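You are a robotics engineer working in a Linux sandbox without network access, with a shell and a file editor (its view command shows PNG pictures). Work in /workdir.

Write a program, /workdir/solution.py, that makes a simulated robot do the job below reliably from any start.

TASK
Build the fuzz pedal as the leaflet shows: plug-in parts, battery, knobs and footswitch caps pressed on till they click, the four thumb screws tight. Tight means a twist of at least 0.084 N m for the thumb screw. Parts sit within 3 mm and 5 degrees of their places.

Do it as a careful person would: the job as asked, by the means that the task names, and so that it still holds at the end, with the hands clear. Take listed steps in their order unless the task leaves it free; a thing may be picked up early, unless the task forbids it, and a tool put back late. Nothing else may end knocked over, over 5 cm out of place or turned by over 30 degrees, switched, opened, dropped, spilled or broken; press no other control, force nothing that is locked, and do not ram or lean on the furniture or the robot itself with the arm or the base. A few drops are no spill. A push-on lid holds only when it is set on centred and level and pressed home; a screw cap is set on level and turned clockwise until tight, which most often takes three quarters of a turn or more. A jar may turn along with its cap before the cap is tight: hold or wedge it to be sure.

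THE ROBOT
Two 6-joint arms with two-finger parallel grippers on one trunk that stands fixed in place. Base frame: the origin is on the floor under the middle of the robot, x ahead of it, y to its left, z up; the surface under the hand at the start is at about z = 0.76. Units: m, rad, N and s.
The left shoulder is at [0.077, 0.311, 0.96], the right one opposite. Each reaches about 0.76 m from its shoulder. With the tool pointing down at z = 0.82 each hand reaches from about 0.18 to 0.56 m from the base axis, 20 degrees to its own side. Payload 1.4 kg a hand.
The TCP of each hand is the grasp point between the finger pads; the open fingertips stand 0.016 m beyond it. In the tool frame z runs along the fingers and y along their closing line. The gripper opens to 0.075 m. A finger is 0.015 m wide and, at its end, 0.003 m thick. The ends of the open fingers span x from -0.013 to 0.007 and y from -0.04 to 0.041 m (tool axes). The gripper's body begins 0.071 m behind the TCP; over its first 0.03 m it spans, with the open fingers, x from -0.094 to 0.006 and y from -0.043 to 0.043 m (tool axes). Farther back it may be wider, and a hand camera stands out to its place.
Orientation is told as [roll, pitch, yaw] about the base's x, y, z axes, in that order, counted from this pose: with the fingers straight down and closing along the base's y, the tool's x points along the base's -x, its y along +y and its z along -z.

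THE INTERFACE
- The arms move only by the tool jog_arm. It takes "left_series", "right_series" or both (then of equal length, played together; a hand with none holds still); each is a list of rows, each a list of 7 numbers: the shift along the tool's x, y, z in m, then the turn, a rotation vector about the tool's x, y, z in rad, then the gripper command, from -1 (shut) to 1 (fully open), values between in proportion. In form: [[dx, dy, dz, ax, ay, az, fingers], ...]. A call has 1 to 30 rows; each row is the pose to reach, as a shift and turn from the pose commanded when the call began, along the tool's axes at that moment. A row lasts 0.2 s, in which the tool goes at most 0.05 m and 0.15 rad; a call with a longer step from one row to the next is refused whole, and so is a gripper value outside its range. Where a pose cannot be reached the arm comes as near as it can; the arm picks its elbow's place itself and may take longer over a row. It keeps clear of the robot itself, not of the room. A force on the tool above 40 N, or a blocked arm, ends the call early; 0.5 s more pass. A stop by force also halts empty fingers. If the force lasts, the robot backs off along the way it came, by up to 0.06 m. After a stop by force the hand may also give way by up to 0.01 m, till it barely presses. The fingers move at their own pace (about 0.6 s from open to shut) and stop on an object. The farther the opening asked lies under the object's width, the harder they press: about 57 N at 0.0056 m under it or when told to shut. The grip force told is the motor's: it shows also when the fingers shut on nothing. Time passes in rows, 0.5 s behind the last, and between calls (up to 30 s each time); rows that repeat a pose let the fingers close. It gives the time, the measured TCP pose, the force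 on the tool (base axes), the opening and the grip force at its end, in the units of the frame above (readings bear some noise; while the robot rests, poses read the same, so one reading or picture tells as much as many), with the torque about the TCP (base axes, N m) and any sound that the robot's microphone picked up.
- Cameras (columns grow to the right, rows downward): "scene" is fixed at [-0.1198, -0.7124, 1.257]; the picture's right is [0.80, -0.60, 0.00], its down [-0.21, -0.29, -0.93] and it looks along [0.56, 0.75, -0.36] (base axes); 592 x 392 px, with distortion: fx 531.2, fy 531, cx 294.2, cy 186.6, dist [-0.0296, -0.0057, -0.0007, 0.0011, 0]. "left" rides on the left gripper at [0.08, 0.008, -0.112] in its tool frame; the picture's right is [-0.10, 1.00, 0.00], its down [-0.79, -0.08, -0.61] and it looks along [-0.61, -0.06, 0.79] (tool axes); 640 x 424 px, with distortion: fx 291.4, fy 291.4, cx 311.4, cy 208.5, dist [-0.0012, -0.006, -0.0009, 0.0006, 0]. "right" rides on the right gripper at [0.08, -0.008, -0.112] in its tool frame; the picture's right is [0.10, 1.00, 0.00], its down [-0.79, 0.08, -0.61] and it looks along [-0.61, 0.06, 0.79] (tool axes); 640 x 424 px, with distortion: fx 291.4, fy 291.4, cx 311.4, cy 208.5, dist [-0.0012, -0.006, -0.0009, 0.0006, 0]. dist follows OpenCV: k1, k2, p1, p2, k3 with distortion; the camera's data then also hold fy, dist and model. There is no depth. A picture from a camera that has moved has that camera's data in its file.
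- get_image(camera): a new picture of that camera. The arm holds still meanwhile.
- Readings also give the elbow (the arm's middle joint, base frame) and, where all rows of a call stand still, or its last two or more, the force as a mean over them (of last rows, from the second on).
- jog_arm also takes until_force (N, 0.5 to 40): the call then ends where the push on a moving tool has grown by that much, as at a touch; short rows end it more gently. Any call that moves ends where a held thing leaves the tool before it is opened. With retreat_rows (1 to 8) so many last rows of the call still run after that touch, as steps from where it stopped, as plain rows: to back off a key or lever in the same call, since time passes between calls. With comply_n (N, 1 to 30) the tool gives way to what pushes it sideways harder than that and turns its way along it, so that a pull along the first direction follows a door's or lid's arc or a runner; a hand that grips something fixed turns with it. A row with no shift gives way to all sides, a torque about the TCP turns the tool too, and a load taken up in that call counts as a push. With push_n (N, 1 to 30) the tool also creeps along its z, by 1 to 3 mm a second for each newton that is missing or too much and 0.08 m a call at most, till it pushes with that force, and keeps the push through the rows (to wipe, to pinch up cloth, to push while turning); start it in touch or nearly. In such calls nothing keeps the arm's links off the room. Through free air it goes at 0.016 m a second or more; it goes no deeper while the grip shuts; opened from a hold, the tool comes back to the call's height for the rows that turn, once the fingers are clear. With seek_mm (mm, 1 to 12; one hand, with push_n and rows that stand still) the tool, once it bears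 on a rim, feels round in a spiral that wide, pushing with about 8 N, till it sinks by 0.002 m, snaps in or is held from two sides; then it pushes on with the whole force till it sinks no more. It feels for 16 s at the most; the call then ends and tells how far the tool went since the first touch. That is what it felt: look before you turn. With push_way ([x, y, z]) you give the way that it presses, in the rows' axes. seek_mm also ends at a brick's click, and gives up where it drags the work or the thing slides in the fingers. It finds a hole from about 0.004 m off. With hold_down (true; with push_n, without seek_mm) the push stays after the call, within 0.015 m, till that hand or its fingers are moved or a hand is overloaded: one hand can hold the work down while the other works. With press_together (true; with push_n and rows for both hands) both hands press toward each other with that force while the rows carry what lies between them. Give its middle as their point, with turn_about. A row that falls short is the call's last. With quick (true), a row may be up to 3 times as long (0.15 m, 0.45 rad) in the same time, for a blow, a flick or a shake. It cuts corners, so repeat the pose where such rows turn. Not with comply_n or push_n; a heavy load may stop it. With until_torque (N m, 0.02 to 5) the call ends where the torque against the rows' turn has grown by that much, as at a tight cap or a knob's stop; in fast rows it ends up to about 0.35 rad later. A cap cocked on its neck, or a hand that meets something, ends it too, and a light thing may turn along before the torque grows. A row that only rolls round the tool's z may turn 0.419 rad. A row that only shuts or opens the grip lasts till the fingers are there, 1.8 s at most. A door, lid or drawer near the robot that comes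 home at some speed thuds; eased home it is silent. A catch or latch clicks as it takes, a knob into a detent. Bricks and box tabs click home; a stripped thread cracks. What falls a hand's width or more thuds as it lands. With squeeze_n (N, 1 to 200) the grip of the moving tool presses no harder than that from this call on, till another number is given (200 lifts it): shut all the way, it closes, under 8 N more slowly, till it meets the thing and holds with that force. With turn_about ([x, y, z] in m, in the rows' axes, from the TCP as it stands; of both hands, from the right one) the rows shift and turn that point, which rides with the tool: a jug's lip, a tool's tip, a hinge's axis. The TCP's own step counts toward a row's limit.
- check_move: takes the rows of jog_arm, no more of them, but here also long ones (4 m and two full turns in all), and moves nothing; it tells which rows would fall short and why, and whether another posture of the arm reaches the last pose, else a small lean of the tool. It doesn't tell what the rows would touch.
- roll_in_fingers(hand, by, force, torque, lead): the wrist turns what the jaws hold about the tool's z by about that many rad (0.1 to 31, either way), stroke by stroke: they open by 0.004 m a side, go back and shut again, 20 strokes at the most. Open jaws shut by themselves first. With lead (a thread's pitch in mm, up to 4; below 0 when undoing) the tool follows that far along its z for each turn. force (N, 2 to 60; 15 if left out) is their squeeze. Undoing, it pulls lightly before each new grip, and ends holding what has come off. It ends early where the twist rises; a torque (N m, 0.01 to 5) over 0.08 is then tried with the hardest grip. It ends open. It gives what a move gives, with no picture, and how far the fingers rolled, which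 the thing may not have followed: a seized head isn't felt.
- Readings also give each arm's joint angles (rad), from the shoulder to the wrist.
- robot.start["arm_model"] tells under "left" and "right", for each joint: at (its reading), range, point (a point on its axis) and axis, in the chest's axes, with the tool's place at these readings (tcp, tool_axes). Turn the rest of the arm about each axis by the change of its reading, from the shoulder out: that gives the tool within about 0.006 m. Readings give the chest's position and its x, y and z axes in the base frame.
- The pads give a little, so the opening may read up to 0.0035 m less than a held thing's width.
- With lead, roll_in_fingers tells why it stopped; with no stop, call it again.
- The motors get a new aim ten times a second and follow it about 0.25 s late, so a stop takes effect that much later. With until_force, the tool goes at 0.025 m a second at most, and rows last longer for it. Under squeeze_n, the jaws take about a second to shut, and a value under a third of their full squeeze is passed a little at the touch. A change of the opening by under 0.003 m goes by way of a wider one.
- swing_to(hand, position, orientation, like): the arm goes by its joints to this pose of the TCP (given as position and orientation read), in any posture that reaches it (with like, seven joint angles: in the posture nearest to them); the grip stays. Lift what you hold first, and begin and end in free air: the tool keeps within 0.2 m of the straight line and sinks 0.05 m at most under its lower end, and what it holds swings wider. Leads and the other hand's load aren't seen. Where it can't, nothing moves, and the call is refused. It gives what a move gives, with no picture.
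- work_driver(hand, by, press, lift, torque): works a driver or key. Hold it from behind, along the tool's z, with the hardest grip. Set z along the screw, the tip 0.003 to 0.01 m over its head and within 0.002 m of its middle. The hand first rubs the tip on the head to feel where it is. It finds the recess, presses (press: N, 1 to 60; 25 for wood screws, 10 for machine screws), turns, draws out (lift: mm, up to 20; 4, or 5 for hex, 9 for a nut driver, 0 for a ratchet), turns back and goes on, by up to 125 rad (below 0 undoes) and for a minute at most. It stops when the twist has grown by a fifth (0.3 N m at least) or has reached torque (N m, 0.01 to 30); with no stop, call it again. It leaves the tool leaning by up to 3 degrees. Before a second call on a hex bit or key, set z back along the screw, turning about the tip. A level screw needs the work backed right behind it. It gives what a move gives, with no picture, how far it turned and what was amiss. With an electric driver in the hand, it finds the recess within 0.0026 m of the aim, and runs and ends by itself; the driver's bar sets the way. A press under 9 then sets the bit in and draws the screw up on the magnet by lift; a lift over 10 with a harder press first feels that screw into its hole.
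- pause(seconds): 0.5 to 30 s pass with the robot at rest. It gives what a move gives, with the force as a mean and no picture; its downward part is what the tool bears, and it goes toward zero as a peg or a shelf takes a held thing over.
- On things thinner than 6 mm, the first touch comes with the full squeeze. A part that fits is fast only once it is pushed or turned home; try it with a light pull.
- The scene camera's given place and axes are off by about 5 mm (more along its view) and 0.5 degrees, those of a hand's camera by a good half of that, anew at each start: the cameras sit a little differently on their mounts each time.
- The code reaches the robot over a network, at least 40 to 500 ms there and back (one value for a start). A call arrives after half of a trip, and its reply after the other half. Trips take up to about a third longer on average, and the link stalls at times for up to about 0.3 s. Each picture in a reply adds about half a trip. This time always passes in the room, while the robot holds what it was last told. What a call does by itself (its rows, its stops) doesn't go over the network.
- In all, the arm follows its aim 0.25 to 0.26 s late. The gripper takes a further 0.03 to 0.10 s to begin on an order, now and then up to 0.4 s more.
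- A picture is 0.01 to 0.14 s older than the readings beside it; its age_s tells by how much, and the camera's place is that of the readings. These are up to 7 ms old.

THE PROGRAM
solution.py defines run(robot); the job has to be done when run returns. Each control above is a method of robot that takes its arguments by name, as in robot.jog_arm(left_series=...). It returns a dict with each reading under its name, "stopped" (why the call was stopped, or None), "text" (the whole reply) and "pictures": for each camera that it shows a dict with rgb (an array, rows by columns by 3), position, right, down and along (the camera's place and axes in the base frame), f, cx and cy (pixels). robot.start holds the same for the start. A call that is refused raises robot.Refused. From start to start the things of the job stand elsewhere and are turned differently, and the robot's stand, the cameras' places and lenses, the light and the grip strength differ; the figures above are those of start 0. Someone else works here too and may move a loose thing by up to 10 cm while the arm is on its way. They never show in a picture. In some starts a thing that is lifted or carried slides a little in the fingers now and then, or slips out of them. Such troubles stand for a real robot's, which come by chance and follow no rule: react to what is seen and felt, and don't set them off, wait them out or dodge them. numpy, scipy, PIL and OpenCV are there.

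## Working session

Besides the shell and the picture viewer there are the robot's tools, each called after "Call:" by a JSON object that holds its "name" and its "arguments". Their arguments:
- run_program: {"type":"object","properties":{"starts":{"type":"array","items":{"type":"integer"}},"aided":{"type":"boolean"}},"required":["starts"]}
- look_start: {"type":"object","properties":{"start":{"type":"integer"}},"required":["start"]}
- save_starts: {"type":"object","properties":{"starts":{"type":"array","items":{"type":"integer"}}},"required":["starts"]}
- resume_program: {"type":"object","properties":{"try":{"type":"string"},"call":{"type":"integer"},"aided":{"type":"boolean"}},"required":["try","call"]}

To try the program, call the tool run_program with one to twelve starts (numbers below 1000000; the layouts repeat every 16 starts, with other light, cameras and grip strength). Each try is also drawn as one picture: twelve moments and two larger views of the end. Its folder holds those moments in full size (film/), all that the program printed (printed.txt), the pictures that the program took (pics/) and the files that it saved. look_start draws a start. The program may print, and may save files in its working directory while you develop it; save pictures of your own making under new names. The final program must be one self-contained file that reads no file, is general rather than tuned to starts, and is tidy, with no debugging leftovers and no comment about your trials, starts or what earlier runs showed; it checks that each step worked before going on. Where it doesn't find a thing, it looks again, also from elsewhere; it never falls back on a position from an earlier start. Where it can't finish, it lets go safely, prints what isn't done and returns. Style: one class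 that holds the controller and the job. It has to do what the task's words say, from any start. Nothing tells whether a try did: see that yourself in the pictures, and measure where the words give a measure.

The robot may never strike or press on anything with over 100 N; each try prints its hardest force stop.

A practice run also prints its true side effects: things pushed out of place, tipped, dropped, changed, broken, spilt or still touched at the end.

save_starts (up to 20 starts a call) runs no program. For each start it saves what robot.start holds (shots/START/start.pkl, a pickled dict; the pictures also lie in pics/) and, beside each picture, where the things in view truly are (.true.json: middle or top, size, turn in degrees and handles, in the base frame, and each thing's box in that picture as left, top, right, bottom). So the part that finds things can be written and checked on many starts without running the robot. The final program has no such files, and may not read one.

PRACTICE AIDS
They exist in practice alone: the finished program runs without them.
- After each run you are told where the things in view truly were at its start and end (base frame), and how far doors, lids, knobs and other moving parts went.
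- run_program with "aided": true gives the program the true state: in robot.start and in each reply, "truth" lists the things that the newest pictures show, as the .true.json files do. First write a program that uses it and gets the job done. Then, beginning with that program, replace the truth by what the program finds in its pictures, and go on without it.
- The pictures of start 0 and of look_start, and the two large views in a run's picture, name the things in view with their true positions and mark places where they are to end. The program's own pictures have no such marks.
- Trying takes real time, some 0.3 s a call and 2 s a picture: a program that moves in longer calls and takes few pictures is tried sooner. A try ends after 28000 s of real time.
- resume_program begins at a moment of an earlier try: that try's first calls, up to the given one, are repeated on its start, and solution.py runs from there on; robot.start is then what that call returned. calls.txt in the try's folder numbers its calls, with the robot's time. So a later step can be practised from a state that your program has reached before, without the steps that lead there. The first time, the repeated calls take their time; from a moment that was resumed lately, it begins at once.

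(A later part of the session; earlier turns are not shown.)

```bash
cd /workdir; cat src/h_job.py; cat dev/x9.py dev/tr.py dev/runner.py
```

```text
    # ------------------------------------------------------------ searching

    def find_plate(self, hand):
        """Finds the board or the panel, on its tray or else on the table."""
        plate, side = hand.plate, np.sign(hand.arm.base[1])
        spots = [(0.58, 0.2 * side), (0.56, 0.12 * side), (0.56, 0.28 * side), (0.4, 0.2 * side), (0.4, 0.04 * side)]
        if plate.pose is not None:
            spots.insert(0, plate.pose[:2, 3].copy())
        for x, y in spots:
            view, = self.tour(hand, [self.raised(hand, frame((max(x - 0.13, 0.3), y, 0.955), TOOL_DOWN))])
            if self.find_outline(plate, view, (x, y), (0.1, 0.1), np.arange(0, 360, 7.5) * DEG):
                return
        raise Setback(f"the {plate.name} is not to be seen")

    def find_pedal(self, hand, near):
        """Finds the enclosure, or the panel once that covers it, somewhere about this point of the table."""
        for bearing in (0, 30, -30):
            view, = self.tour(hand, [self.viewpoint(hand, np.array([*near, TABLE_HEIGHT + 0.01]), bearing * DEG, 0.22)])
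            if self.find_outline(self.pedal, view, near, (0.11, 0.11), np.arange(-32, 33, 4) * DEG):
                self.tour(hand, self.viewpoints(hand, self.pedal, 2), self.pedal)
                return
        raise Setback("the enclosure is not to be seen")

    def sees(self, hand, thing):
        """Whether one of the large things is about where it was."""
        return any(self.measure(self.tour(hand, [tool])[0], thing) for tool in self.viewpoints(hand, thing, 2))

    def survey(self, hand):
        """Finds the hand's tray and the parts on it."""
        plate, tray = hand.plate, hand.tray
        self.find_plate(hand)
        middle = np.r_[plate.pose[:2, 3] - (0.05, 0), TABLE_HEIGHT + DECKS[tray.name]]
        self.tour(hand, [self.viewpoint(hand, middle + (x, y, 0), bearing * DEG, distance) for x, y, bearing, distance in TRAY_VIEWS])
        if not any(self.find_outline(tray, view, middle[:2], (0.06, 0.06), np.arange(-15, 16, 3) * DEG) for view in self.views[-len(TRAY_VIEWS):]):
            raise Setback(f"the {tray.name} is not to be seen")
        rest = DECKS[plate.name] - plate.local[2, 3]
        if abs(rest) < 6 * MM:
            self.absorb(plate, self.table, shifted(plate.local, UP * rest), np.diag([0, 0, 2 / MM ** 2, 0, 0, 0]))
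        for thing in hand.parts:
            for fit in self.candidates(thing, self.views[-len(TRAY_VIEWS):], tray.pose[:2, 3], (0.115, 0.105))[:1]:
                self.put(thing, self.table, fit.pose, fit.doubt + doubt(1, 1, 0, 0))

    def search(self, hand, thing, middle):
        """Looks for a small part about this point; the likeliest finds get a close look."""
        point = np.r_[middle, self.ground(np.array([middle]))[0] + 8 * MM]
        views = self.tour(hand, [self.viewpoint(hand, point, bearing * DEG, 0.19) for bearing in (-40, 0, 40)])
        fits = self.candidates(thing, views, middle, (0.075, 0.075))
        for attempt in range(2):
            if fits and fits[0].merit > LEAST_MERIT / 2:
                self.put(thing, self.table, fits[0].pose, fits[0].doubt + doubt(1, 1, 0, 0))
                if self.inspect(hand, thing):
                    return True
                fits = [fit for fit in fits if np.linalg.norm(fit.pose[:3, 3] - fits[0].pose[:3, 3]) > 0.015]
        thing.pose = None
        return False

    def locate(self, hand, thing):
        """Makes sure where a loose thing is, searching for it ever further afield if it is not where it was."""
        if thing is hand.plate:
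            if not self.sees(hand, thing):
                self.find_plate(hand)
                self.tour(hand, self.viewpoints(hand, thing, 2), thing)
            return
        if thing.pose is not None and self.inspect(hand, thing):
            return
        side, tray = np.sign(hand.arm.base[1]), hand.tray.pose[:2, 3]
        last = tray if thing.pose is None else thing.pose[:2, 3].copy()
        areas = [tray + (x, y) for x in (-0.05, 0.05) for y in (-0.05, 0.05)]
        areas += [np.array((x, y * side)) for x in (0.3, 0.42) for y in (-0.1, 0.02, 0.14, 0.26, 0.38)]
        areas += [np.array((x, y * side)) for x in (0.52, 0.6) for y in (0.0, 0.36)]
        for middle in [last] + sorted(areas, key=lambda area: np.linalg.norm(area - last)):
            if self.search(hand, thing, middle):
                return
        raise Setback(f"a {thing.name} is not to be found")

    # ------------------------------------------------------------ the job

    def fetch_enclosure(self, hand):
        """Slides the enclosure to where the hand can work in it from straight above."""
        box = self.enclosure
        goal = frame((*BENCHES[hand.side], self.table.pose[2, 3] + DECKS["enclosure"]))
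        for attempt in range(4):
            self.find_pedal(hand, (0.56, -0.02) if box.pose is None else box.pose[:2, 3].copy())
            if np.linalg.norm(box.pose[:2, 3] - goal[:2, 3]) < 0.02 and abs(yaw_of(box.pose)) < 12 * DEG:
                return
            goal[2, 3] = box.pose[2, 3]
            self.grip(hand, box, self.plan(hand, box, [goal]))
            for place in [frame((0.385, *box.pose[1:3, 3]))] * int(box.pose[0, 3] > 0.42) + [goal]:
                self.glide(hand, place @ inverse(box.local), pace=0.008, learning=0)
            self.glide(hand, shifted(goal, (goal - box.pose)[:3, 3] * (0.8, 0.8, 0)) @ inverse(box.local), pace=0.005, learning=0)
            self.let_go(hand, self.table)
        raise Setback("the enclosure does not slide into reach")

    def take(self, hand, seat):
        """Picks the part up so that it can go into the seat; it is set down and gripped anew where one grip will not do."""
        thing, tools = seat.thing, grips_for(seat.name).poses
        allowed = (thing.name != "screw") | (tools[:, 2, 2] < -0.9999) & (np.linalg.norm(tools[:, :2, 3], axis=1) < 0.1 * MM)
        for attempt in range(4):
            grip = self.plan(hand, thing, [seat.base.pose @ place for place in seat.places], allowed)
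            self.grip(hand, thing, grip)
            self.lift(hand)
            if grip.direct:
                seat.place = seat.places[grip.choice]
                return
            self.set_down(hand, grip.place)
            self.locate(hand, thing)
        raise Setback(f"the {thing.name} does not come to lie well")

    def sits(self, hand, seat, height):
        """Looks whether the part is in its seat, at most that high over it."""
        self.loosen(seat.thing, doubt(0.5, 1, 1, 1))
        seen = [self.measure(view, seat.thing) for view in self.tour(hand, self.viewpoints(hand, seat.thing, 2))]
        miss = self.miss(seat, seat.thing)
        return any(seen) and np.linalg.norm(miss[:2]) < 2.2 * MM and -2 * MM < miss[2] < height and np.linalg.norm(miss[3:5]) < 9 * DEG

    def lay(self, hand, seat):
        """Lays the board or the panel into the enclosure."""
        self.enter(hand, seat)
        self.glide(hand, self.hold_over(hand, seat, -2 * MM), pace=0.002, learning=0)
        self.let_go(hand, seat.base)
        if not self.sits(hand, seat, 1.5 * MM):
            raise Setback(f"the {seat.name} does not lie flat in its place")

    def plug(self, hand, seat):
        """Presses a part into its seat till it clicks."""
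        self.enter(hand, seat)
        self.let_go(hand, seat.base)
        if not (self.clicked or self.press_home(hand, seat) or self.sits(hand, seat, seat.depth) and self.press_home(hand, seat)):
            raise Setback(f"the {seat.name} does not click")
        self.put(seat.thing, seat.base, seat.base.pose @ seat.place, doubt(0.3, 0.3, 0.5, 1))

    def screw(self, hand, seat):
        """Sets a thumb screw into its hole and turns it tight."""
        raise Setback("no screws yet")

    def recover(self, hand):
        """Frees the hand after a setback: what it still holds is set down on the table."""
        thing = hand.held
        if thing is not None and thing is not self.enclosure and hand.width > hand.held_width - 2.5 * MM:
            self.glide(hand, shifted(hand.pose, UP * 0.02), pace=0.005, learning=0)
            spot = self.free_spot(hand, self.height_maps(), thing.shape.reach)
            turned = np.arctan2(*(spot - hand.arm.base[:2])[::-1]) - np.arctan2(*(thing.pose[:3, 3] - hand.arm.base)[1::-1])
            rotation = about_z(turned) @ thing.pose[:3, :3]
            self.set_down(hand, frame((*spot, self.table.pose[2, 3] - (thing.shape.skin @ rotation[2]).min()), rotation))
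            return
        if thing is not None:
            drop = self.ground(thing.pose[None, :3, 3], thing)[0] - apply(thing.pose, thing.shape.skin)[:, 2].min()
            self.put(thing, self.table, shifted(thing.pose, UP * drop), doubt(4, 3, 2, 5))
        hand.held = None
        self.relax(hand, min(hand.width + 7 * MM, WIDEST))
        self.glide(hand, shifted(hand.pose, UP * 0.02), pace=0.005)

    def check_pedal(self, hand, seat):
        """After a setback: makes sure where the pedal stands, and that the board has not come up."""
        if not self.sees(hand, self.pedal):
            self.find_pedal(hand, self.pedal.pose[:2, 3].copy())
        if np.linalg.norm(self.pedal.pose[:2, 3] - BENCHES[hand.side]) > 0.04 and self.pedal is self.enclosure:
            self.fetch_enclosure(hand)
        if seat.base is self.left.plate and self.pedal is self.enclosure:
            self.loosen(seat.base, doubt(1, 2.5, 1.5, 0.5))
            if not self.sits(hand, self.board_seat, 1.5 * MM):
                seat.base.fitted = False
                self.install(hand, self.board_seat)

    def install(self, hand, seat):
        """Fits one part, starting over after each setback."""
        spare = [thing for thing in [hand.plate, *hand.parts] if thing.name == seat.name and not thing.fitted]
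        seat.thing = min(spare, key=lambda thing: np.inf if thing.pose is None else thing.pose[0, 3])
        for attempt in range(ATTEMPTS):
            try:
                if attempt:
                    self.recover(hand)
                    self.check_pedal(hand, seat)
                self.locate(hand, seat.thing)
                self.take(hand, seat)
                seat.way(hand, seat)
                seat.thing.fitted = True
                return
            except Setback as setback:
                print(f"Setback: {setback}.")
                reason = setback
        raise reason

    def seats(self, name, base, spots, yaws, depth, play):
        """Where parts go: spots in the base and the depth from the first touch in mm, turns and their play in degrees."""
        way, nudges, forces, bite, tries = (
            (self.lay, (3,), (), 2.6, 12) if name in DECKS else (self.screw, (4,), (), 1.2, 12) if name == "screw"
            else (self.plug, (7, 10, 13, 16), (7, 10, 13, 16, 20, 24, 28), 2.6, 6))
        return [Record(name=name, base=base, places=[frame(np.array(spot) * MM, about_z(yaw * DEG)) for yaw in yaws],
                       depth=depth * MM, play=play, way=way, nudges=nudges, forces=forces, bite=bite * MM, tries=tries, thing=None)
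                for spot in spots]

    def prepare(self):
        box, board, panel, around = self.enclosure, self.left.plate, self.right.plate, range(0, 360, 15)
        self.board_seat, = self.seats("board", box, [(19, 0, 12.2)], [0], 7.8, 0.4)
        self.inner = ([self.board_seat]
                      + self.seats("capacitor", board, [(0.7, -31, 0), (0.7, 31, 0)], around, 5.4, 6)
                      + self.seats("chip", board, [(-22.3, 0, 0)], [0, 180], 5.4, 1.2)
                      + self.seats("relay", board, [(0.7, 0, 0)], [0, 180], 5.4, 1.2)
                      + self.seats("transistor", board, [(-22.3, -31, 0), (-22.3, 31, 0)], around, 5.4, 6)
                      + self.seats("battery", box, [(-36.5, 0, 5)], [0], 5, 0.8))
        self.outer = (self.seats("panel", box, [(0, 0, 37)], [0], 16.9, 0.3)
                      + self.seats("screw", panel, [(x, y, -9.6) for x, y in ((-51, -64.5), (51, 64.5), (51, -64.5), (-51, 64.5))], around, 9.6, 6)
                      + self.seats("knob", board, [(22.6, y, 26.8) for y in (36, 0, -36)], [0], 12.9, 1.2)
                      + self.seats("cap", panel, [(-29.8, y, 9) for y in (42.1, -42.1)], around, 7.4, 6))

    def cover(self):
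        """From now on the panel is what shows where the pedal is."""
        self.pedal = self.right.plate
        self.attach(self.pedal, self.table)
        self.attach(self.enclosure, self.pedal)
from tr import *
START=int(os.getcwd().split('start')[-1].split('_')[0]) if 'start' in os.getcwd() else 0
def go(b,seats,h,out):
    for i,s in enumerate(seats):
        if s.thing is not None and s.thing.fitted: continue
        say(b,'=====',s.name,i,f'cpu {time.process_time():.0f}'); n=N(b)
        try: b.install(h,s); out.append(f'{s.name[:4]} {N(b)-n}')
        except Setback as e:
            say(b,'GIVE UP',e); out.append(f'{s.name} FAILED')
            if s.name in DECKS: raise
            b.recover(h); s.thing.fitted=True
        if s.name=='panel': b.cover()
        checkpoint(b,s.name)
def roll(b,h,seat,**k):
    r=b.robot.roll_in_fingers(hand=h.side,**k); b.note(r); h.adrift=True
    say(b,'ROLL',k,mi(b,seat,h.held),v3(h.force),round(h.width*1000,1),'J6',round(h.joints[5],2),'t',r['clock'],'|',extra_text(r),'|',{k:v for k,v in r.items() if not k.startswith(('left','right','chest','text','pict','clock'))}); return r
def screw(b,h,seat):
    k=sum(t.fitted for t in b.known('screw'))
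    if k%2==0: b.enter(h,seat)
    else:
        S.seat=seat; S.detail=True
        b.travel(h,b.hold_over(h,seat,seat.depth+12*MM)); b.aim(h,seat); b.line_up(h,seat,seat.depth+4*MM); b.aim(h,seat); b.line_up(h,seat,seat.depth+1.8*MM)
        b.glide(h,b.hold_over(h,seat,seat.depth-2*MM),pace=0.001,learning=0)
        r=b.jog(h,[h.command]*3,push_n=6,seek_mm=3); say(b,'SEEK',mi(b,seat,h.held),v3(h.force))
    b.press(h,h.held.pose[:3,3],(5,))
    b.look(h); snap(b,'scr',[h.held,seat.base],3)
    for by in (6,20,20,20):
        r=roll(b,h,seat,by=by,force=15,torque=0.13,lead=0.7)
        b.look(h); snap(b,'scr',[h.held,seat.base],3)
        if re.search('tight|twist r|torque r',r['text']) and by>6: break
    b.let_go(h,seat.base); b.sits(h,seat,2*MM)
P.screw=screw
prog.ATTEMPTS=2
def run(robot):
    b=PedalBuilder(Logged(robot)); out=[]
    try:
        b.prepare(); b.survey(b.left); b.fetch_enclosure(b.left); checkpoint(b,'prepared')
        if START in (0,3,9,10): go(b,b.inner,b.left,out)
        else:
            go(b,b.inner[:1],b.left,out); b.survey(b.right); b.fetch_enclosure(b.right); checkpoint(b,'right'); go(b,b.outer,b.right,out)
    except Setback as e: say(b,'SETBACK',e); out.append(str(e)); checkpoint(b,'setback')
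    print(*out,sep=', ')
"""tracing wrappers (dev only)"""
from runner import *
import re
P=PedalBuilder
def N(b): return getattr(b.robot,'n',0)
LOG=[None]
def say(b,*a):
    if LOG[0] is None: LOG[0]=open('log.txt','w') if isinstance(b.robot,Logged) else sys.stdout
    print(f'{N(b):4d}',*a,file=LOG[0],flush=True)
def checkpoint(b,label=''):
    if isinstance(b.robot,Logged): freeze(b,f'ck{b.robot.n}.pkl'); say(b,'CK',label)
prog.print=lambda *a: (print(*a,file=LOG[0] or sys.stdout,flush=True))
def v3(x): return '['+' '.join(f'{c:.1f}' for c in x)+']'
def mi(b,seat,t):
    if getattr(seat,'place',None) is None or t is None or t.pose is None: return ''
    e=b.miss(seat,t); return v3(e[:3]*1000)+v3(e[3:]/DEG)
def fs(v,t):
    f=v.fits.get(id(t)); return f'{t.name} s{f.support:.2f} n{f.count} u{getattr(f,"surprise",0):.1f}' if f else t.name+' unseen'
def snap(b,tag,things,scale=2.5,pad=40):
    if isinstance(b.robot,Logged):
        try: cv2.imwrite(f'p{N(b):04d}{tag}.jpg',overlay(b,b.views[-1],things,scale=scale,box='auto',pad=pad))
        except Exception as e: print('snap',e)
def wrapm(name,after=None,before=None):
    f=getattr(P,name,None)
    if f is None: return
    def g(b,*a,**k):
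        n=N(b)
        if before: before(b,*a,**k)
        r=f(b,*a,**k)
        if after: after(b,r,n,*a,**k)
        return r
    setattr(P,name,g)
S=Record(seat=None,detail=False,fits=None)
def a_cand(b,r,n,t,views,*a): S.fits=r; say(b,'cand',t.name,' | '.join(f'{f.merit:.0f} s{f.support:.2f} c{f.tinted:.2f} {v3(f.pose[:3,3]*1000)} t{tilt_of(f.pose)/DEG:.0f}' for f in r[:1]),[round(f.merit) for f in r[1:4]])
wrapm('candidates',a_cand)
def a_plan(b,g,n,h,t,*a,**k):
    T=t.pose@g.tool; P2=g.place@g.tool; say(b,'plan',t.name,'direct' if g.direct else 'REST '+ps(g.place),'contact',v3(g.contact*1000),'w',round(g.width*1000,1),'lean',round(np.arccos(-T[2,2])/DEG),round(np.arccos(-P2[2,2])/DEG))
wrapm('plan',a_plan)
def a_grip(b,r,n,h,t,g): say(b,'gripped',round(h.width*1000,1),'pre:',fs(b.views[-1],t),'calls',N(b)-n)
wrapm('grip',a_grip)
def a_lift(b,r,n,h,*a): say(b,'lifted',round(h.width*1000,1),fs(b.views[-1],h.held),v3(h.held.local[:3,3]*1000)); snap(b,'lift',[h.held],3)
wrapm('lift',a_lift)
def a_aim(b,r,n,h,seat): v=b.views[-1]; say(b,' aim',fs(v,seat.base),fs(v,h.held),mi(b,seat,h.held)); snap(b,'aim',[h.held,seat.base],2)
wrapm('aim',a_aim)
wrapm('line_up',lambda b,r,n,h,seat,rise,*a:say(b,' lined',N(b)-n,mi(b,seat,h.held)))
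def b_enter(b,h,seat): S.seat=seat; S.detail=True
wrapm('enter',lambda b,r,n,h,seat:say(b,'ENTERED',seat.name),b_enter)
def sound(r): return ' '.join(l for l in r['text'].split('\n') if not re.match(r'(clock|(left|right)(_| joints)|chest|truth)',l))[:200]
def a_glide(b,r,n,h,*a,**k):
    if S.detail and h.held is not None and k.get('learning')==0 and a[0][2,3]<h.pose[2,3]+0.002: say(b,'  down',mi(b,S.seat,h.held),v3(h.force))
wrapm('glide',a_glide)
wrapm('push',lambda b,r,n,h,p,f:say(b,'  push',round(np.linalg.norm(f[-1])),mi(b,S.seat,h.held) if h.held else v3(h.pose[:3,3]*1000),v3(h.force)))
def a_jog(b,r,n,h,*a,**k):
    if sound(r) or r['stopped']: say(b,'  !!',r['stopped'],sound(r))
wrapm('jog',a_jog)
def b_let(b,*a): S.detail=False
wrapm('let_go',None,b_let)
def a_tour(b,r,n,h,tools,*ts):
    for t in ts:
        if r: say(b,'tour',' ; '.join(fs(v,t) for v in r),mi(b,S.seat,t) if S.seat is not None and S.seat.thing is t else ps(t.pose)); snap(b,'tour',[t],3)
wrapm('tour',a_tour)
wrapm('sits',lambda b,r,n,h,seat,hh:(say(b,'sits',r,mi(b,seat,seat.thing),' ; '.join(fs(v,seat.thing) for v in b.views[-2:])),snap(b,'sits',[seat.thing],2)))
wrapm('read_pointer',lambda b,r,n,t,*a:say(b,'pointer',r,round(yaw_of(t.pose)/DEG,1)))
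wrapm('find_outline',lambda b,r,n,t,*a:say(b,'outline',t.name,r,ps(t.pose) if r else ''))
wrapm('press_home',lambda b,r,n,*a:say(b,'PRESS_HOME',r))
wrapm('inspect',lambda b,r,n,h,t:snap(b,'insp',[t] if r else [],3) if r else say(b,'NOT THERE'))
"""dev harness: logs every call, saves overlays, checkpoints; solution.py = few lines that call main(robot, experiment)."""
import sys,os,pickle,time,traceback,shutil
os.environ.setdefault('OMP_NUM_THREADS','1'); os.environ.setdefault('OPENBLAS_NUM_THREADS','1')
sys.path.insert(0,'/workdir/dev')
from vis import *
cv2.setNumThreads(1)
class Logged:
    def __init__(s,robot,n0=0):
        s._r=robot; s.start=robot.start; s.Refused=robot.Refused; s.n=n0; s.f=open('calls.pkl','wb'); s.last=robot.start; s.truth={}
        pickle.dump(('start',{},pack(robot.start)),s.f); s.f.flush()
    def __getattr__(s,name):
        fn=getattr(s._r,name)
        def call(**kw):
            try: r=fn(**kw)
            except s.Refused as e:
                pickle.dump((name,kw,str(e)),s.f); s.f.flush(); s.n+=1; raise
            s.n+=1; pickle.dump((name,kw,pack(r)),s.f); s.f.flush()
            if 'clock' in r: s.last=r
            return r
        return call
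def pack(r):
    r=dict(r); r['pictures']={k:{**p,'rgb':cv2.imencode('.png',p['rgb'],[cv2.IMWRITE_PNG_COMPRESSION,1])[1]} for k,p in (r.get('pictures') or {}).items()}; return r
def unpack(r):
    if isinstance(r,str): return r
    r=dict(r); r['pictures']={k:{**p,'rgb':cv2.imdecode(p['rgb'],1)} for k,p in r['pictures'].items()}; return r
def read_calls(d):
    out=[]
    with open(d+'/calls.pkl','rb') as f:
        while True:
            try: out.append(pickle.load(f))
            except (EOFError,pickle.UnpicklingError): return out
class Done(BaseException): pass
class Replay:
    class Refused(Exception): pass
    def __init__(s,d):
        s.calls=read_calls(d); s.start=unpack(s.calls[0][2]); s.n=0; s.last=s.start
    def __getattr__(s,name):
        def call(**kw):
            s.n+=1
            if s.n>=len(s.calls): raise Done('end of log')
            nm,k,r=s.calls[s.n]
            if nm!=name: raise Done(f'diverged at {s.n}: {name} instead of {nm}')
            if isinstance(r,str): raise s.Refused(r)
            r=unpack(r)
            if 'clock' in r: s.last=r
            return r
        return call
def extra_text(r):
    import re
    keep=[l for l in r['text'].split('\n') if not re.match(r'(clock|(left|right)_(position|orientation|ft_|width|gripper_f|joint|elbow)|chest|(left|right) joints allow|truth)',l)]
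    return ' | '.join(keep)[:600]
def survey(b,h,hook=None):
    if not hasattr(b,'T'): b.T={n:b.add(n) for n in DECKS}
    T=b.T; s=1 if h is b.left else -1; n,n2=('board','parts tray') if s>0 else ('panel','panel tray')
    b.travel(h,frame((0.45,0.2*s,0.955),TOOL_DOWN)); b.look(h); first=b.views[-1]
    ok=b.find_outline(T[n],first,(0.58,0.2*s),(0.1,0.1),np.arange(0,360,7.5)*DEG)
    mid=T[n].pose[:3,3]-((0.055,0,0.012) if s>0 else (0.042,0,0.015))
    for (x,y),bear,dist in (((-0.03,0),0,0.22),((-0.05,0.045),-30,0.17),((0.04,0.045),-25,0.17),((0.05,0),0,0.18),((0.04,-0.045),35,0.17),((-0.05,-0.045),40,0.17),((-0.06,0),0,0.17)):
        b.travel(h,b.viewpoint(h,mid+(x,y,0),bear*DEG,dist)); b.look(h)
    ok2=b.find_outline(T[n2],first,mid[:2],(0.05,0.05),np.arange(-12,13,3)*DEG)
    if hook: hook(b,h)
    b.travel(h,b.viewpoint(h,np.array([0.57,-0.02,0.77]),0,0.22)); b.look(h)
    if T['enclosure'].pose is None: ok3=b.find_outline(T['enclosure'],b.views[-1],(0.55,-0.02),(0.1,0.08),np.arange(-12,13,4)*DEG)
    else: ok3=b.measure(b.views[-1],T['enclosure']) or print('no lock')
    b.travel(h,b.viewpoint(h,T['enclosure'].pose[:3,3]+(0,0,0.01),40*s*DEG,0.18)); b.look(h)
    if not(ok and ok2 and ok3): print('SURVEY',h.side,ok,ok2,ok3)
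def freeze(b,path):
    r=b.robot; b.robot=None; keep={}
    for v in b.views: v.fields={0:v.fields[0]}; v.tints={}
    pickle.dump(b,open(path,'wb')); b.robot=r; b.__dict__.update(keep)
def checkpoint(b,label=''):
    if isinstance(b.robot,Logged): freeze(b,f'ck{b.robot.n}.pkl'); print('CK',b.robot.n,label)
def thaw(path,robot=None):
    b=pickle.load(open(path,'rb')); b.shapes=make_shapes()
    for t in b.things: t.shape=b.shapes[t.name]
    b.robot=robot; return b
def resume(robot,run,n):
    import glob
    return thaw(glob.glob(f'/workdir/runs/{run}*/ck{n}.pkl')[0],Logged(robot,n))
def rerun(exp,run,n0,run0,spy=None):
    """replays a resumed run with the same code"""
    import glob
    r=Replay(glob.glob(f'/workdir/runs/{run}*')[0]); b=thaw(glob.glob(f'/workdir/runs/{run0}*/ck{n0}.pkl')[0],r)
    if spy: spy(b)
    try: exp(b)
    except Done as e: print(e)
    return b
```

```bash
cd /workdir; grep -n -A14 "===== screw" runs/019_start2/log.txt | head -5; awk '/===== screw 1/,/===== screw 3/' runs/019_start2/log.txt | cut -c1-330
```

```text
81: 227 ===== screw 1 cpu 57
82- 233 cand screw 30 s0.58 c0.67 [467.9 -292.2 785.1] t2 [29, 29, 28]
83- 233 plan screw direct contact [0.0 0.0 16.2] w 12.6 lean 2 1
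84- 246 gripped 11.3 pre: screw s0.76 n41 u1.3 calls 13
85- 248 lifted 11.2 screw unseen [-0.2 -0.0 29.3]
 227 ===== screw 1 cpu 57
 233 cand screw 30 s0.58 c0.67 [467.9 -292.2 785.1] t2 [29, 29, 28]
 233 plan screw direct contact [0.0 0.0 16.2] w 12.6 lean 2 1
 246 gripped 11.3 pre: screw s0.76 n41 u1.3 calls 13
 248 lifted 11.2 screw unseen [-0.2 -0.0 29.3]
 250  aim panel s0.64 n124 u4.4 screw unseen [-2.7 0.2 20.1][-0.1 0.5 -0.1]
 257  lined 7 [0.0 0.2 13.2][-0.0 -0.2 3.2]
 258  aim panel s0.65 n105 u4.0 screw unseen [0.2 0.2 13.0][-0.1 -0.2 3.2]
 263  lined 5 [0.1 -0.2 11.6][-0.4 0.2 -5.0]
 264   down [0.3 0.3 5.3][-0.0 0.2 -0.1] [-0.7 -1.0 2.6]
 264 ENTERED screw
 265   push 5 [0.5 0.3 5.2][-0.0 0.2 0.0] [0.2 0.0 3.5]
 266   push 1 [0.1 0.1 5.3][-0.0 0.3 0.0] [-2.1 -1.4 -1.4]
 268 ROLL {'by': 6, 'force': 15, 'torque': 0.13, 'lead': 0.7} [-1.2 -3.3 0.5][0.2 0.8 -111.1] [3.3 0.7 0.4] 11.9 J6 2.05 t 579.5 | fingers rolled: 1.623 | strokes: 5 | stopped: the arm has no room for the strokes | {'stopped': 'the arm has no room for the strokes', 'fingers rolled': 1.623, 'strokes': 5}
 270 ROLL {'by': 20, 'force': 15, 'torque': 0.13, 'lead': 0.7} [-0.2 -3.9 -2.3][0.4 0.1 -90.8] [3.6 1.7 -0.6] 11.9 J6 1.68 t 604.3 | fingers rolled: 0.262 | strokes: 3 | stopped: the arm has no room for the strokes | {'stopped': 'the arm has no room for the strokes', 'fingers rolled': 0.262, 'strokes': 3}
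 272 ROLL {'by': 20, 'force': 15, 'torque': 0.13, 'lead': 0.7} [-0.9 -1.2 -4.0][0.9 1.0 -99.8] [1.8 0.8 0.3] 12.0 J6 1.84 t 634.8 | fingers rolled: 0.262 | strokes: 3 | stopped: the arm has no room for the strokes | {'stopped': 'the arm has no room for the strokes', 'fingers rolled': 0.262, 'strokes': 3}
 274 ROLL {'by': 20, 'force': 15, 'torque': 0.13, 'lead': 0.7} [0.8 -0.4 -5.5][1.2 1.0 -97.6] [-0.1 -0.5 0.9] 11.8 J6 1.81 t 659.7 | fingers rolled: 0.244 | strokes: 3 | stopped: the arm has no room for the strokes | {'stopped': 'the arm has no room for the strokes', 'fingers rolled': 0.244, 'strokes': 3}
 284 sits False [1.8 1.0 3.5][-0.8 -4.8 -98.4] screw s0.45 n34 u4.4 ; screw s0.70 n38 u15.1
 284 CK screw
 284 ===== screw 2 cpu 61
 290 cand screw 33 s0.64 c0.72 [468.0 -243.1 786.6] t4 [33, 33, 32]
 290 plan screw direct contact [0.0 0.0 16.2] w 12.6 lean 4 0
 297 gripped 11.2 pre: screw s0.80 n40 u2.2 calls 7
 299 lifted 11.2 screw unseen [-0.5 -0.0 27.9]
 301  aim panel s0.66 n267 u4.6 screw unseen [-2.1 -0.3 19.3][-0.2 0.7 0.1]
 306  lined 5 [-0.2 -0.0 13.5][-0.2 0.1 -0.2]
 307  aim panel s0.64 n272 u2.8 screw unseen [0.0 0.4 13.7][-0.1 0.0 -0.1]
 312  lined 5 [-0.0 0.3 11.4][-0.1 0.1 0.2]
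 313   down [-0.3 0.1 7.0][-0.1 -0.0 -0.0] [2.9 1.2 0.5]
 314   !! None the right tool went since the first touch: [-0.0001, 0.0001, -0.0004]
 314 SEEK [0.1 1.2 2.3][0.6 -0.8 -0.5] [4.1 1.5 8.8]
 316   push 5 [-0.3 0.7 2.9][0.5 -0.8 -0.6] [1.9 1.5 4.4]
 317   push 1 [-0.5 0.9 3.4][0.6 -0.7 -0.6] [0.5 0.1 0.2]
 319 ROLL {'by': 6, 'force': 15, 'torque': 0.13, 'lead': 0.7} [-0.0 -2.5 -1.8][0.0 0.2 -54.5] [3.5 1.6 1.3] 11.4 J6 2.05 t 785.2 | fingers rolled: 0.576 | strokes: 4 | stopped: the arm has no room for the strokes | {'stopped': 'the arm has no room for the strokes', 'fingers rolled': 0.576, 'strokes': 4}
 321 ROLL {'by': 20, 'force': 15, 'torque': 0.13, 'lead': 0.7} [1.4 -4.7 -1.6][0.4 0.3 -55.2] [1.9 1.8 -0.3] 11.4 J6 2.05 t 807.9 | fingers rolled: 0.052 | strokes: 3 | stopped: the arm has no room for the strokes | {'stopped': 'the arm has no room for the strokes', 'fingers rolled': 0.052, 'strokes': 3}
 323 ROLL {'by': 20, 'force': 15, 'torque': 0.13, 'lead': 0.7} [1.2 -5.7 -1.6][0.9 0.7 -55.5] [3.2 2.0 -0.4] 11.3 J6 2.05 t 830.9 | fingers rolled: 0.052 | strokes: 3 | stopped: the arm has no room for the strokes | {'stopped': 'the arm has no room for the strokes', 'fingers rolled': 0.052, 'strokes': 3}
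 325 ROLL {'by': 20, 'force': 15, 'torque': 0.13, 'lead': 0.7} [1.7 -8.2 -2.1][0.9 0.8 -55.6] [3.4 2.4 0.1] 11.1 J6 2.05 t 854.5 | fingers rolled: 0.052 | strokes: 3 | stopped: the arm has no room for the strokes | {'stopped': 'the arm has no room for the strokes', 'fingers rolled': 0.052, 'strokes': 3}
 336 sits True [0.3 -1.6 -1.1][-4.9 2.2 -56.3] screw s0.92 n26 u7.1 ; screw s0.39 n28 u2.2
 336 CK screw
 336 ===== screw 3 cpu 66
```

View /workdir/start0/pics/000_scene.png

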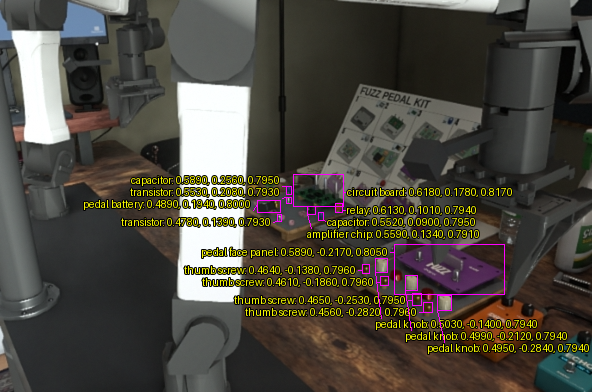

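```bash
cd /workdir; sed -n 1,80p runs/019_start2/log.txt | cut -c1-200 | grep -n -E "CK|=====|sits|outline" ; ls runs/019_start2/*.pkl; tail -3 runs/019_start2/calls.txt | cut -c1-200; cat dev/vis.py | head -60; python3 - <<'E'
import sys; sys.path.insert(0,'dev')
from runner import *
b=thaw('runs/019_start2/ck227.pkl')
print(b.right.arm.wrist,b.right.arm.limits)
c=read_calls('runs/019_start2')
for i in (266,268): print(c[i][0],c[i][2]['text'])
E
```

```text
1:   2 outline board True [618.85 169.45 789.78] yaw -2.2 tilt 0.0
2:  16 outline parts tray True [573.36 174.56 785.4 ] yaw 0.1 tilt 0.0
10:  18 outline enclosure True [575.77 -24.36 760.9 ] yaw 0.1 tilt 0.0
14:  43 outline enclosure True [357.62  22.31 759.88] yaw 0.4 tilt 0.0
16:  48 CK prepared
17:  48 ===== board 0 cpu 30
34: 103 sits True [-0.2 0.2 0.2][0.3 -1.1 -0.0] board s0.66 n464 u1.4 ; board s0.60 n389 u2.1
35: 103 CK board
36: 107 outline panel True [ 596.12 -216.19  789.93] yaw -0.5 tilt 0.0
37: 121 outline panel tray False 
38: 121 outline panel tray False 
39: 121 outline panel tray False 
40: 121 outline panel tray True [ 550.42 -219.37  783.48] yaw -0.6 tilt 0.0
50: 123 outline enclosure True [339.11  26.37 759.74] yaw -0.1 tilt 0.1
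54: 141 outline enclosure True [355.5  -83.13 759.14] yaw 1.0 tilt 0.0
56: 146 CK right
57: 146 ===== panel 0 cpu 52
68: 185 sits False [-1.3 -2.8 5.6][-0.4 0.4 -0.2] panel s0.66 n234 u5.6 ; panel s0.65 n290 u4.7
79: 227 sits True [-0.1 -0.8 1.1][0.6 -1.0 0.1] panel s0.66 n237 u4.8 ; panel s0.67 n291 u3.8
80: 227 CK panel
runs/019_start2/calls.pkl
runs/019_start2/ck103.pkl
runs/019_start2/ck146.pkl
runs/019_start2/ck227.pkl
runs/019_start2/ck284.pkl
runs/019_start2/ck336.pkl
runs/019_start2/ck390.pkl
runs/019_start2/ck438.pkl
runs/019_start2/ck471.pkl
runs/019_start2/ck48.pkl
runs/019_start2/ck521.pkl
runs/019_start2/ck559.pkl
runs/019_start2/ck594.pkl
runs/019_start2/ck638.pkl
636 1655.1 s jog_arm
637 1656.4 s jog_arm
638 1658.5 s jog_arm
import sys,pickle,time
sys.path.insert(0,'/workdir/dev')
import build
if 'prog' not in sys.modules: build.load()
from prog import *
import prog
np.set_printoptions(linewidth=200,suppress=True,precision=2)
def overlay(b,v,things=None,scale=2,box=None,gam=0.8,extra=(),pad=12):
    things=b.others() if things is None else things
    ms=[seen_marks(v,t.shape,t.pose,b.blockers(v,t,t.pose[:3,3])) for t in things if t.pose is not None]
    ms+=[seen_marks(v,s,p,[]) for s,p in extra]
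    if isinstance(box,str):
        px=np.vstack([m.pixels for m in ms]); box=np.r_[np.maximum(px.min(0)-pad,0),np.minimum(px.max(0)+pad,v.size)].astype(int) if len(px) else None
    if box is None: box=(0,0,*v.size)
    ms.append(seen_marks(v,v.gripper,v.pose@v.tool,[]))
    x0,y0,x1,y1=[int(max(0,c)) for c in box]
    im=(255*(np.clip(v.rgb[y0:y1,x0:x1,::-1],0,255)/255)**gam).astype(np.uint8); im=cv2.resize(im,None,fx=scale,fy=scale,interpolation=cv2.INTER_CUBIC)
    for m in ms:
      for p,n in zip(m.pixels,m.normals):
        c=(p-(x0,y0)+0.5)*scale-0.5; t=n[::-1]*[1,-1]*(1.5 if scale>1.5 else 0.5)
        cv2.line(im,tuple(((c-t)*16).astype(int)),tuple(((c+t)*16).astype(int)),(0,255,255),1,cv2.LINE_AA,4)
    return im[::-1,::-1].copy()
def tile(ims,cols,out='/workdir/v/a.png'):
    rows=[]
    for i in range(0,len(ims),cols):
        r=ims[i:i+cols];H=max(x.shape[0] for x in r); rows.append(np.hstack([np.pad(x,((0,H-x.shape[0]),(0,2),(0,0))) for x in r]))
    W=max(r.shape[1] for r in rows); cv2.imwrite(out,np.vstack([np.pad(r,((0,2),(0,W-r.shape[1]),(0,0))) for r in rows]))
def ps(T): return f'{T[:3,3]*1000} yaw {yaw_of(T)/DEG:.1f} tilt {tilt_of(T)/DEG:.1f}'
def scatter(x,y,c=None,title='',size=(380,300)):
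    im=np.full((size[1],size[0],3),255,np.uint8); x=np.array(x,float);y=np.array(y,float); c=np.zeros(len(x)) if c is None else np.array(c,float)
    X=(x-x.min())/(np.ptp(x)+1e-9)*(size[0]-20)+10; Y=size[1]-12-(y-y.min())/(np.ptp(y)+1e-9)*(size[1]-36); cc=(c-c.min())/(np.ptp(c)+1e-9)
    if y.min()<0<y.max(): y0=int(size[1]-12+y.min()/np.ptp(y)*(size[1]-36)); cv2.line(im,(0,y0),(size[0],y0),(200,200,200))
    for a,b_,k in zip(X,Y,cc): cv2.circle(im,(int(a),int(b_)),2,(255*(1-k),0,255*k),-1)
    cv2.putText(im,f'{title} x {x.min():.3g}..{x.max():.3g} y {y.min():.3g}..{y.max():.3g}',(2,12),0,0.42,(0,0,0),1,cv2.LINE_AA); return im
[-0.04 -0.   -0.17] [[-2.58  3.02]
 [-1.54  2.06]
 [-0.21  2.81]
 [-1.3   1.78]
 [-1.54  1.54]
 [-2.06  2.06]]
jog_arm clock: 551.1
left_position: [0.2809, 0.3989, 0.9636]
left_orientation: [-0.005, 0.054, -0.028]
left_ft_force: [-0.2, -0.7, 0.3]
left_ft_torque: [0.01, 0.0, -0.01]
left_width: 0.0747
left_gripper_force: 0.0
left_joint angles: [-0.346, 0.089, 0.0, 1.808, 1.297, 1.585, -0.372]
left_elbow: [0.1017, 0.3165, 1.2231]
right_position: [0.3115, -0.1411, 0.8237]
right_orientation: [0.037, -0.039, 0.298]
right_ft_force: [-2.1, -1.4, -1.4]
right_ft_torque: [0.04, 0.06, 0.01]
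right_width: 0.0115
right_gripper_force: 60.1
right_joint angles: [0.517, 0.384, 0.0, 2.012, 0.7, 1.543, 0.218]
right_elbow: [0.1626, -0.2406, 1.2044]
right joints allow a turn about the tool's z of: [1.92, -2.443]
chest position: [-0.0001, -0.0, 0.9599]
chest axes: [[1.0, 0.0, 0.0], [0.0, 1.0, 0.0], [0.0, 0.0, 1.0]]
roll_in_fingers clock: 579.5
left_position: [0.2808, 0.3989, 0.9637]
left_orientation: [-0.005, 0.054, -0.026]
left_ft_force: [0.7, 0.1, 0.7]
left_ft_torque: [0.01, -0.02, -0.02]
left_width: 0.0747
left_gripper_force: 0.0
left_joint angles: [-0.346, 0.089, 0.0, 1.808, 1.297, 1.585, -0.372]
left_elbow: [0.1017, 0.3165, 1.2231]
right_position: [0.3102, -0.1449, 0.8218]
right_orientation: [0.023, 0.047, -1.644]
right_ft_force: [3.3, 0.7, 0.4]
right_ft_torque: [-0.05, 0.03, 0.0]
right_width: 0.0119
right_gripper_force: 18.4
right_joint angles: [0.405, 0.176, 0.0, 2.325, 0.6, 1.539, 2.051]
right_elbow: [0.1227, -0.275, 1.2202]
chest position: [-0.0001, -0.0, 0.9599]
chest axes: [[1.0, 0.0, 0.0], [0.0, 1.0, 0.0], [0.0, 0.0, 1.0]]
fingers rolled: 1.623
strokes: 5
stopped: the arm has no room for the strokes
```

```bash
cd /workdir; cat > dev/x10.py <<'E'
from tr import *
def wind(b,h,centre,a,z,opening=None,**k):
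    yaws=np.linspace(a,z,int(abs(z-a)/0.135)+2)[1:]
    return b.follow(h,[b.reading_at(h,p) for p in frame(centre,leaning(yaws,0*yaws))],opening,learning=0,**k)
def tyaw(h): return yaw_of(h.pose@frame(rotation=TOOL_DOWN))
def state(b,h,tag,c,r):
    cmd=joints_for(h.arm,h.command)
    say(b,tag,'off',v3((h.pose[:3,3]-c)*1000),'tilt',round(np.arccos(-h.pose[2,2])/DEG,1),'lag',v3((cmd-h.joints)*1000),'F',v3(h.force),'T',np.round(r['right_ft_torque'],2),'w',round(h.width*1000,1),r['right_gripper_force'],r.get('heard') or '',r['stopped'] or '')
def screw(b,h,seat,forces):
    t=h.held; b.enter(h,seat); S.detail=False
    b.press(h,t.pose[:3,3],(4,))
    az=h.joints[0]
    c=h.pose[:3,3].copy()
    r=wind(b,h,c-UP*MM,tyaw(h),az-1.3); state(b,h,'first',c,r)
    b.attach(t,seat.base); h.held=None; b.loosen(t,doubt(1,2,2,2))
    b.relax(h,0.024)
    for i,f in enumerate(forces):
        hole=(seat.base.pose@seat.place)[:3,3]; c=np.r_[hole[:2],hole[2]+(9.6+2.5+FINGER_END)*MM]
        r=wind(b,h,c,tyaw(h),az+1.3,0.024); state(b,h,' back',c,r)
        before=seat.base.pose.copy()
        b.loosen(seat.base,doubt(1.5,0.1,0.1,3)); b.loosen(t,doubt(0.1,0.6,0.5,0)); b.look(h,seat.base,t); v=b.views[-1]
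        s=step_between(before,seat.base.pose)
        say(b,i,'SEE',fs(v,seat.base),fs(v,t),mi(b,seat,t),'pedal moved',v3(s[:3]*1000),round(s[5]/DEG,1)); snap(b,'scr',[t],4,30)
        hole=(seat.base.pose@seat.place)[:3,3]; c=np.r_[hole[:2],hole[2]+(9.6+2.5+FINGER_END)*MM]
        b.settle(h,frame(c,leaning(az+1.3,0)),np.r_[0.8*MM,0.8*MM,MM,1.5*DEG,1.5*DEG,10*DEG])
        r=b.jog(h,[h.command]*5,0.0,squeeze_n=f); state(b,h,' shut',c,r)
        r=wind(b,h,c,tyaw(h),az-1.3 if f<20 else az+0.7); state(b,h,f' turn {f}',c,r)
        b.jog(h,[h.command]*3,0.024,squeeze_n=200)
    b.glide(h,shifted(h.pose,UP*0.02),pace=0.005); b.loosen(seat.base,doubt(1.5,0.1,0.1,3)); b.sits(h,seat,2*MM)
def run(robot):
    b=resume(robot,'019_start2',227); h=b.right
    for hand in b.hands: hand.adrift=True
    b.note(robot.start); b.check_pedal(h,b.outer[1])
    seat=b.outer[1]; seat.way=lambda h,s:screw(b,h,s,[12]*22+[20,20,30,30,45,45,60,60])
    prog.ATTEMPTS=1
    b.install(h,seat)
E
echo "import sys
sys.path.insert(0,'/workdir/dev')
from x10 import run" > solution.py
```

```text
(no output)
```

Call:
{"name": "resume_program", "arguments": {"try": "019_start2", "call": 227}}

```text
start 2: the program ran to its end; ended at 1028 s after 221 calls; force stops 0; side effects: none; picture: runs/020_start2/film.png
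truly, at the start (base frame, m): circuit board middle [0.618, 0.178, 0.817], turned -90.0 degrees; pedal face panel middle [0.606, -0.218, 0.805], turned -90.0 degrees; transistor middle [0.489, 0.246, 0.794], turned -90.0 degrees; transistor middle [0.489, 0.144, 0.794], turned -90.0 degrees; capacitor middle [0.555, 0.09, 0.795], turned 70.0 degrees; capacitor middle [0.609, 0.106, 0.795], turned -58.0 degrees; amplifier chip middle [0.645, 0.264, 0.791], turned -127.0 degrees; relay middle [0.538, 0.13, 0.795], turned -90.0 degrees; pedal battery middle [0.536, 0.232, 0.795], turned -40.0 degrees; thumb screw middle [0.477, -0.146, 0.796], turned -180.0 degrees; thumb screw middle [0.477, -0.194, 0.796], turned -180.0 degrees; thumb screw middle [0.477, -0.242, 0.796], turned -180.0 degrees; thumb screw middle [0.477, -0.29, 0.796], turned -180.0 degrees; pedal knob middle [0.516, -0.146, 0.794], turned -90.0 degrees; pedal knob middle [0.516, -0.218, 0.794], turned -40.0 degrees; pedal knob middle [0.516, -0.29, 0.794], turned 10.0 degrees
truly, at the end (base frame, m): circuit board middle [0.388, -0.082, 0.796], turned -88.0 degrees; pedal face panel middle [0.369, -0.082, 0.803], turned -88.0 degrees; transistor middle [0.489, 0.246, 0.794], turned -90.0 degrees; transistor middle [0.489, 0.144, 0.794], turned -90.0 degrees; capacitor middle [0.555, 0.09, 0.795], turned 70.0 degrees; relay middle [0.538, 0.13, 0.795], turned -90.0 degrees; pedal battery middle [0.536, 0.232, 0.795], turned -40.0 degrees; thumb screw middle [0.477, -0.146, 0.796], turned 180.0 degrees; thumb screw middle [0.477, -0.194, 0.796], turned 180.0 degrees; thumb screw middle [0.477, -0.242, 0.796], turned 180.0 degrees; thumb screw middle [0.32, -0.149, 0.801], turned 142.0 degrees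; pedal knob middle [0.516, -0.146, 0.794], turned -90.0 degrees; pedal knob middle [0.516, -0.218, 0.794], turned -40.0 degrees; pedal knob middle [0.516, -0.29, 0.794], turned 10.0 degrees; footswitch cap middle [0.516, -0.182, 0.791], turned -90.0 degrees; footswitch cap middle [0.516, -0.254, 0.791], turned -90.0 degrees
```

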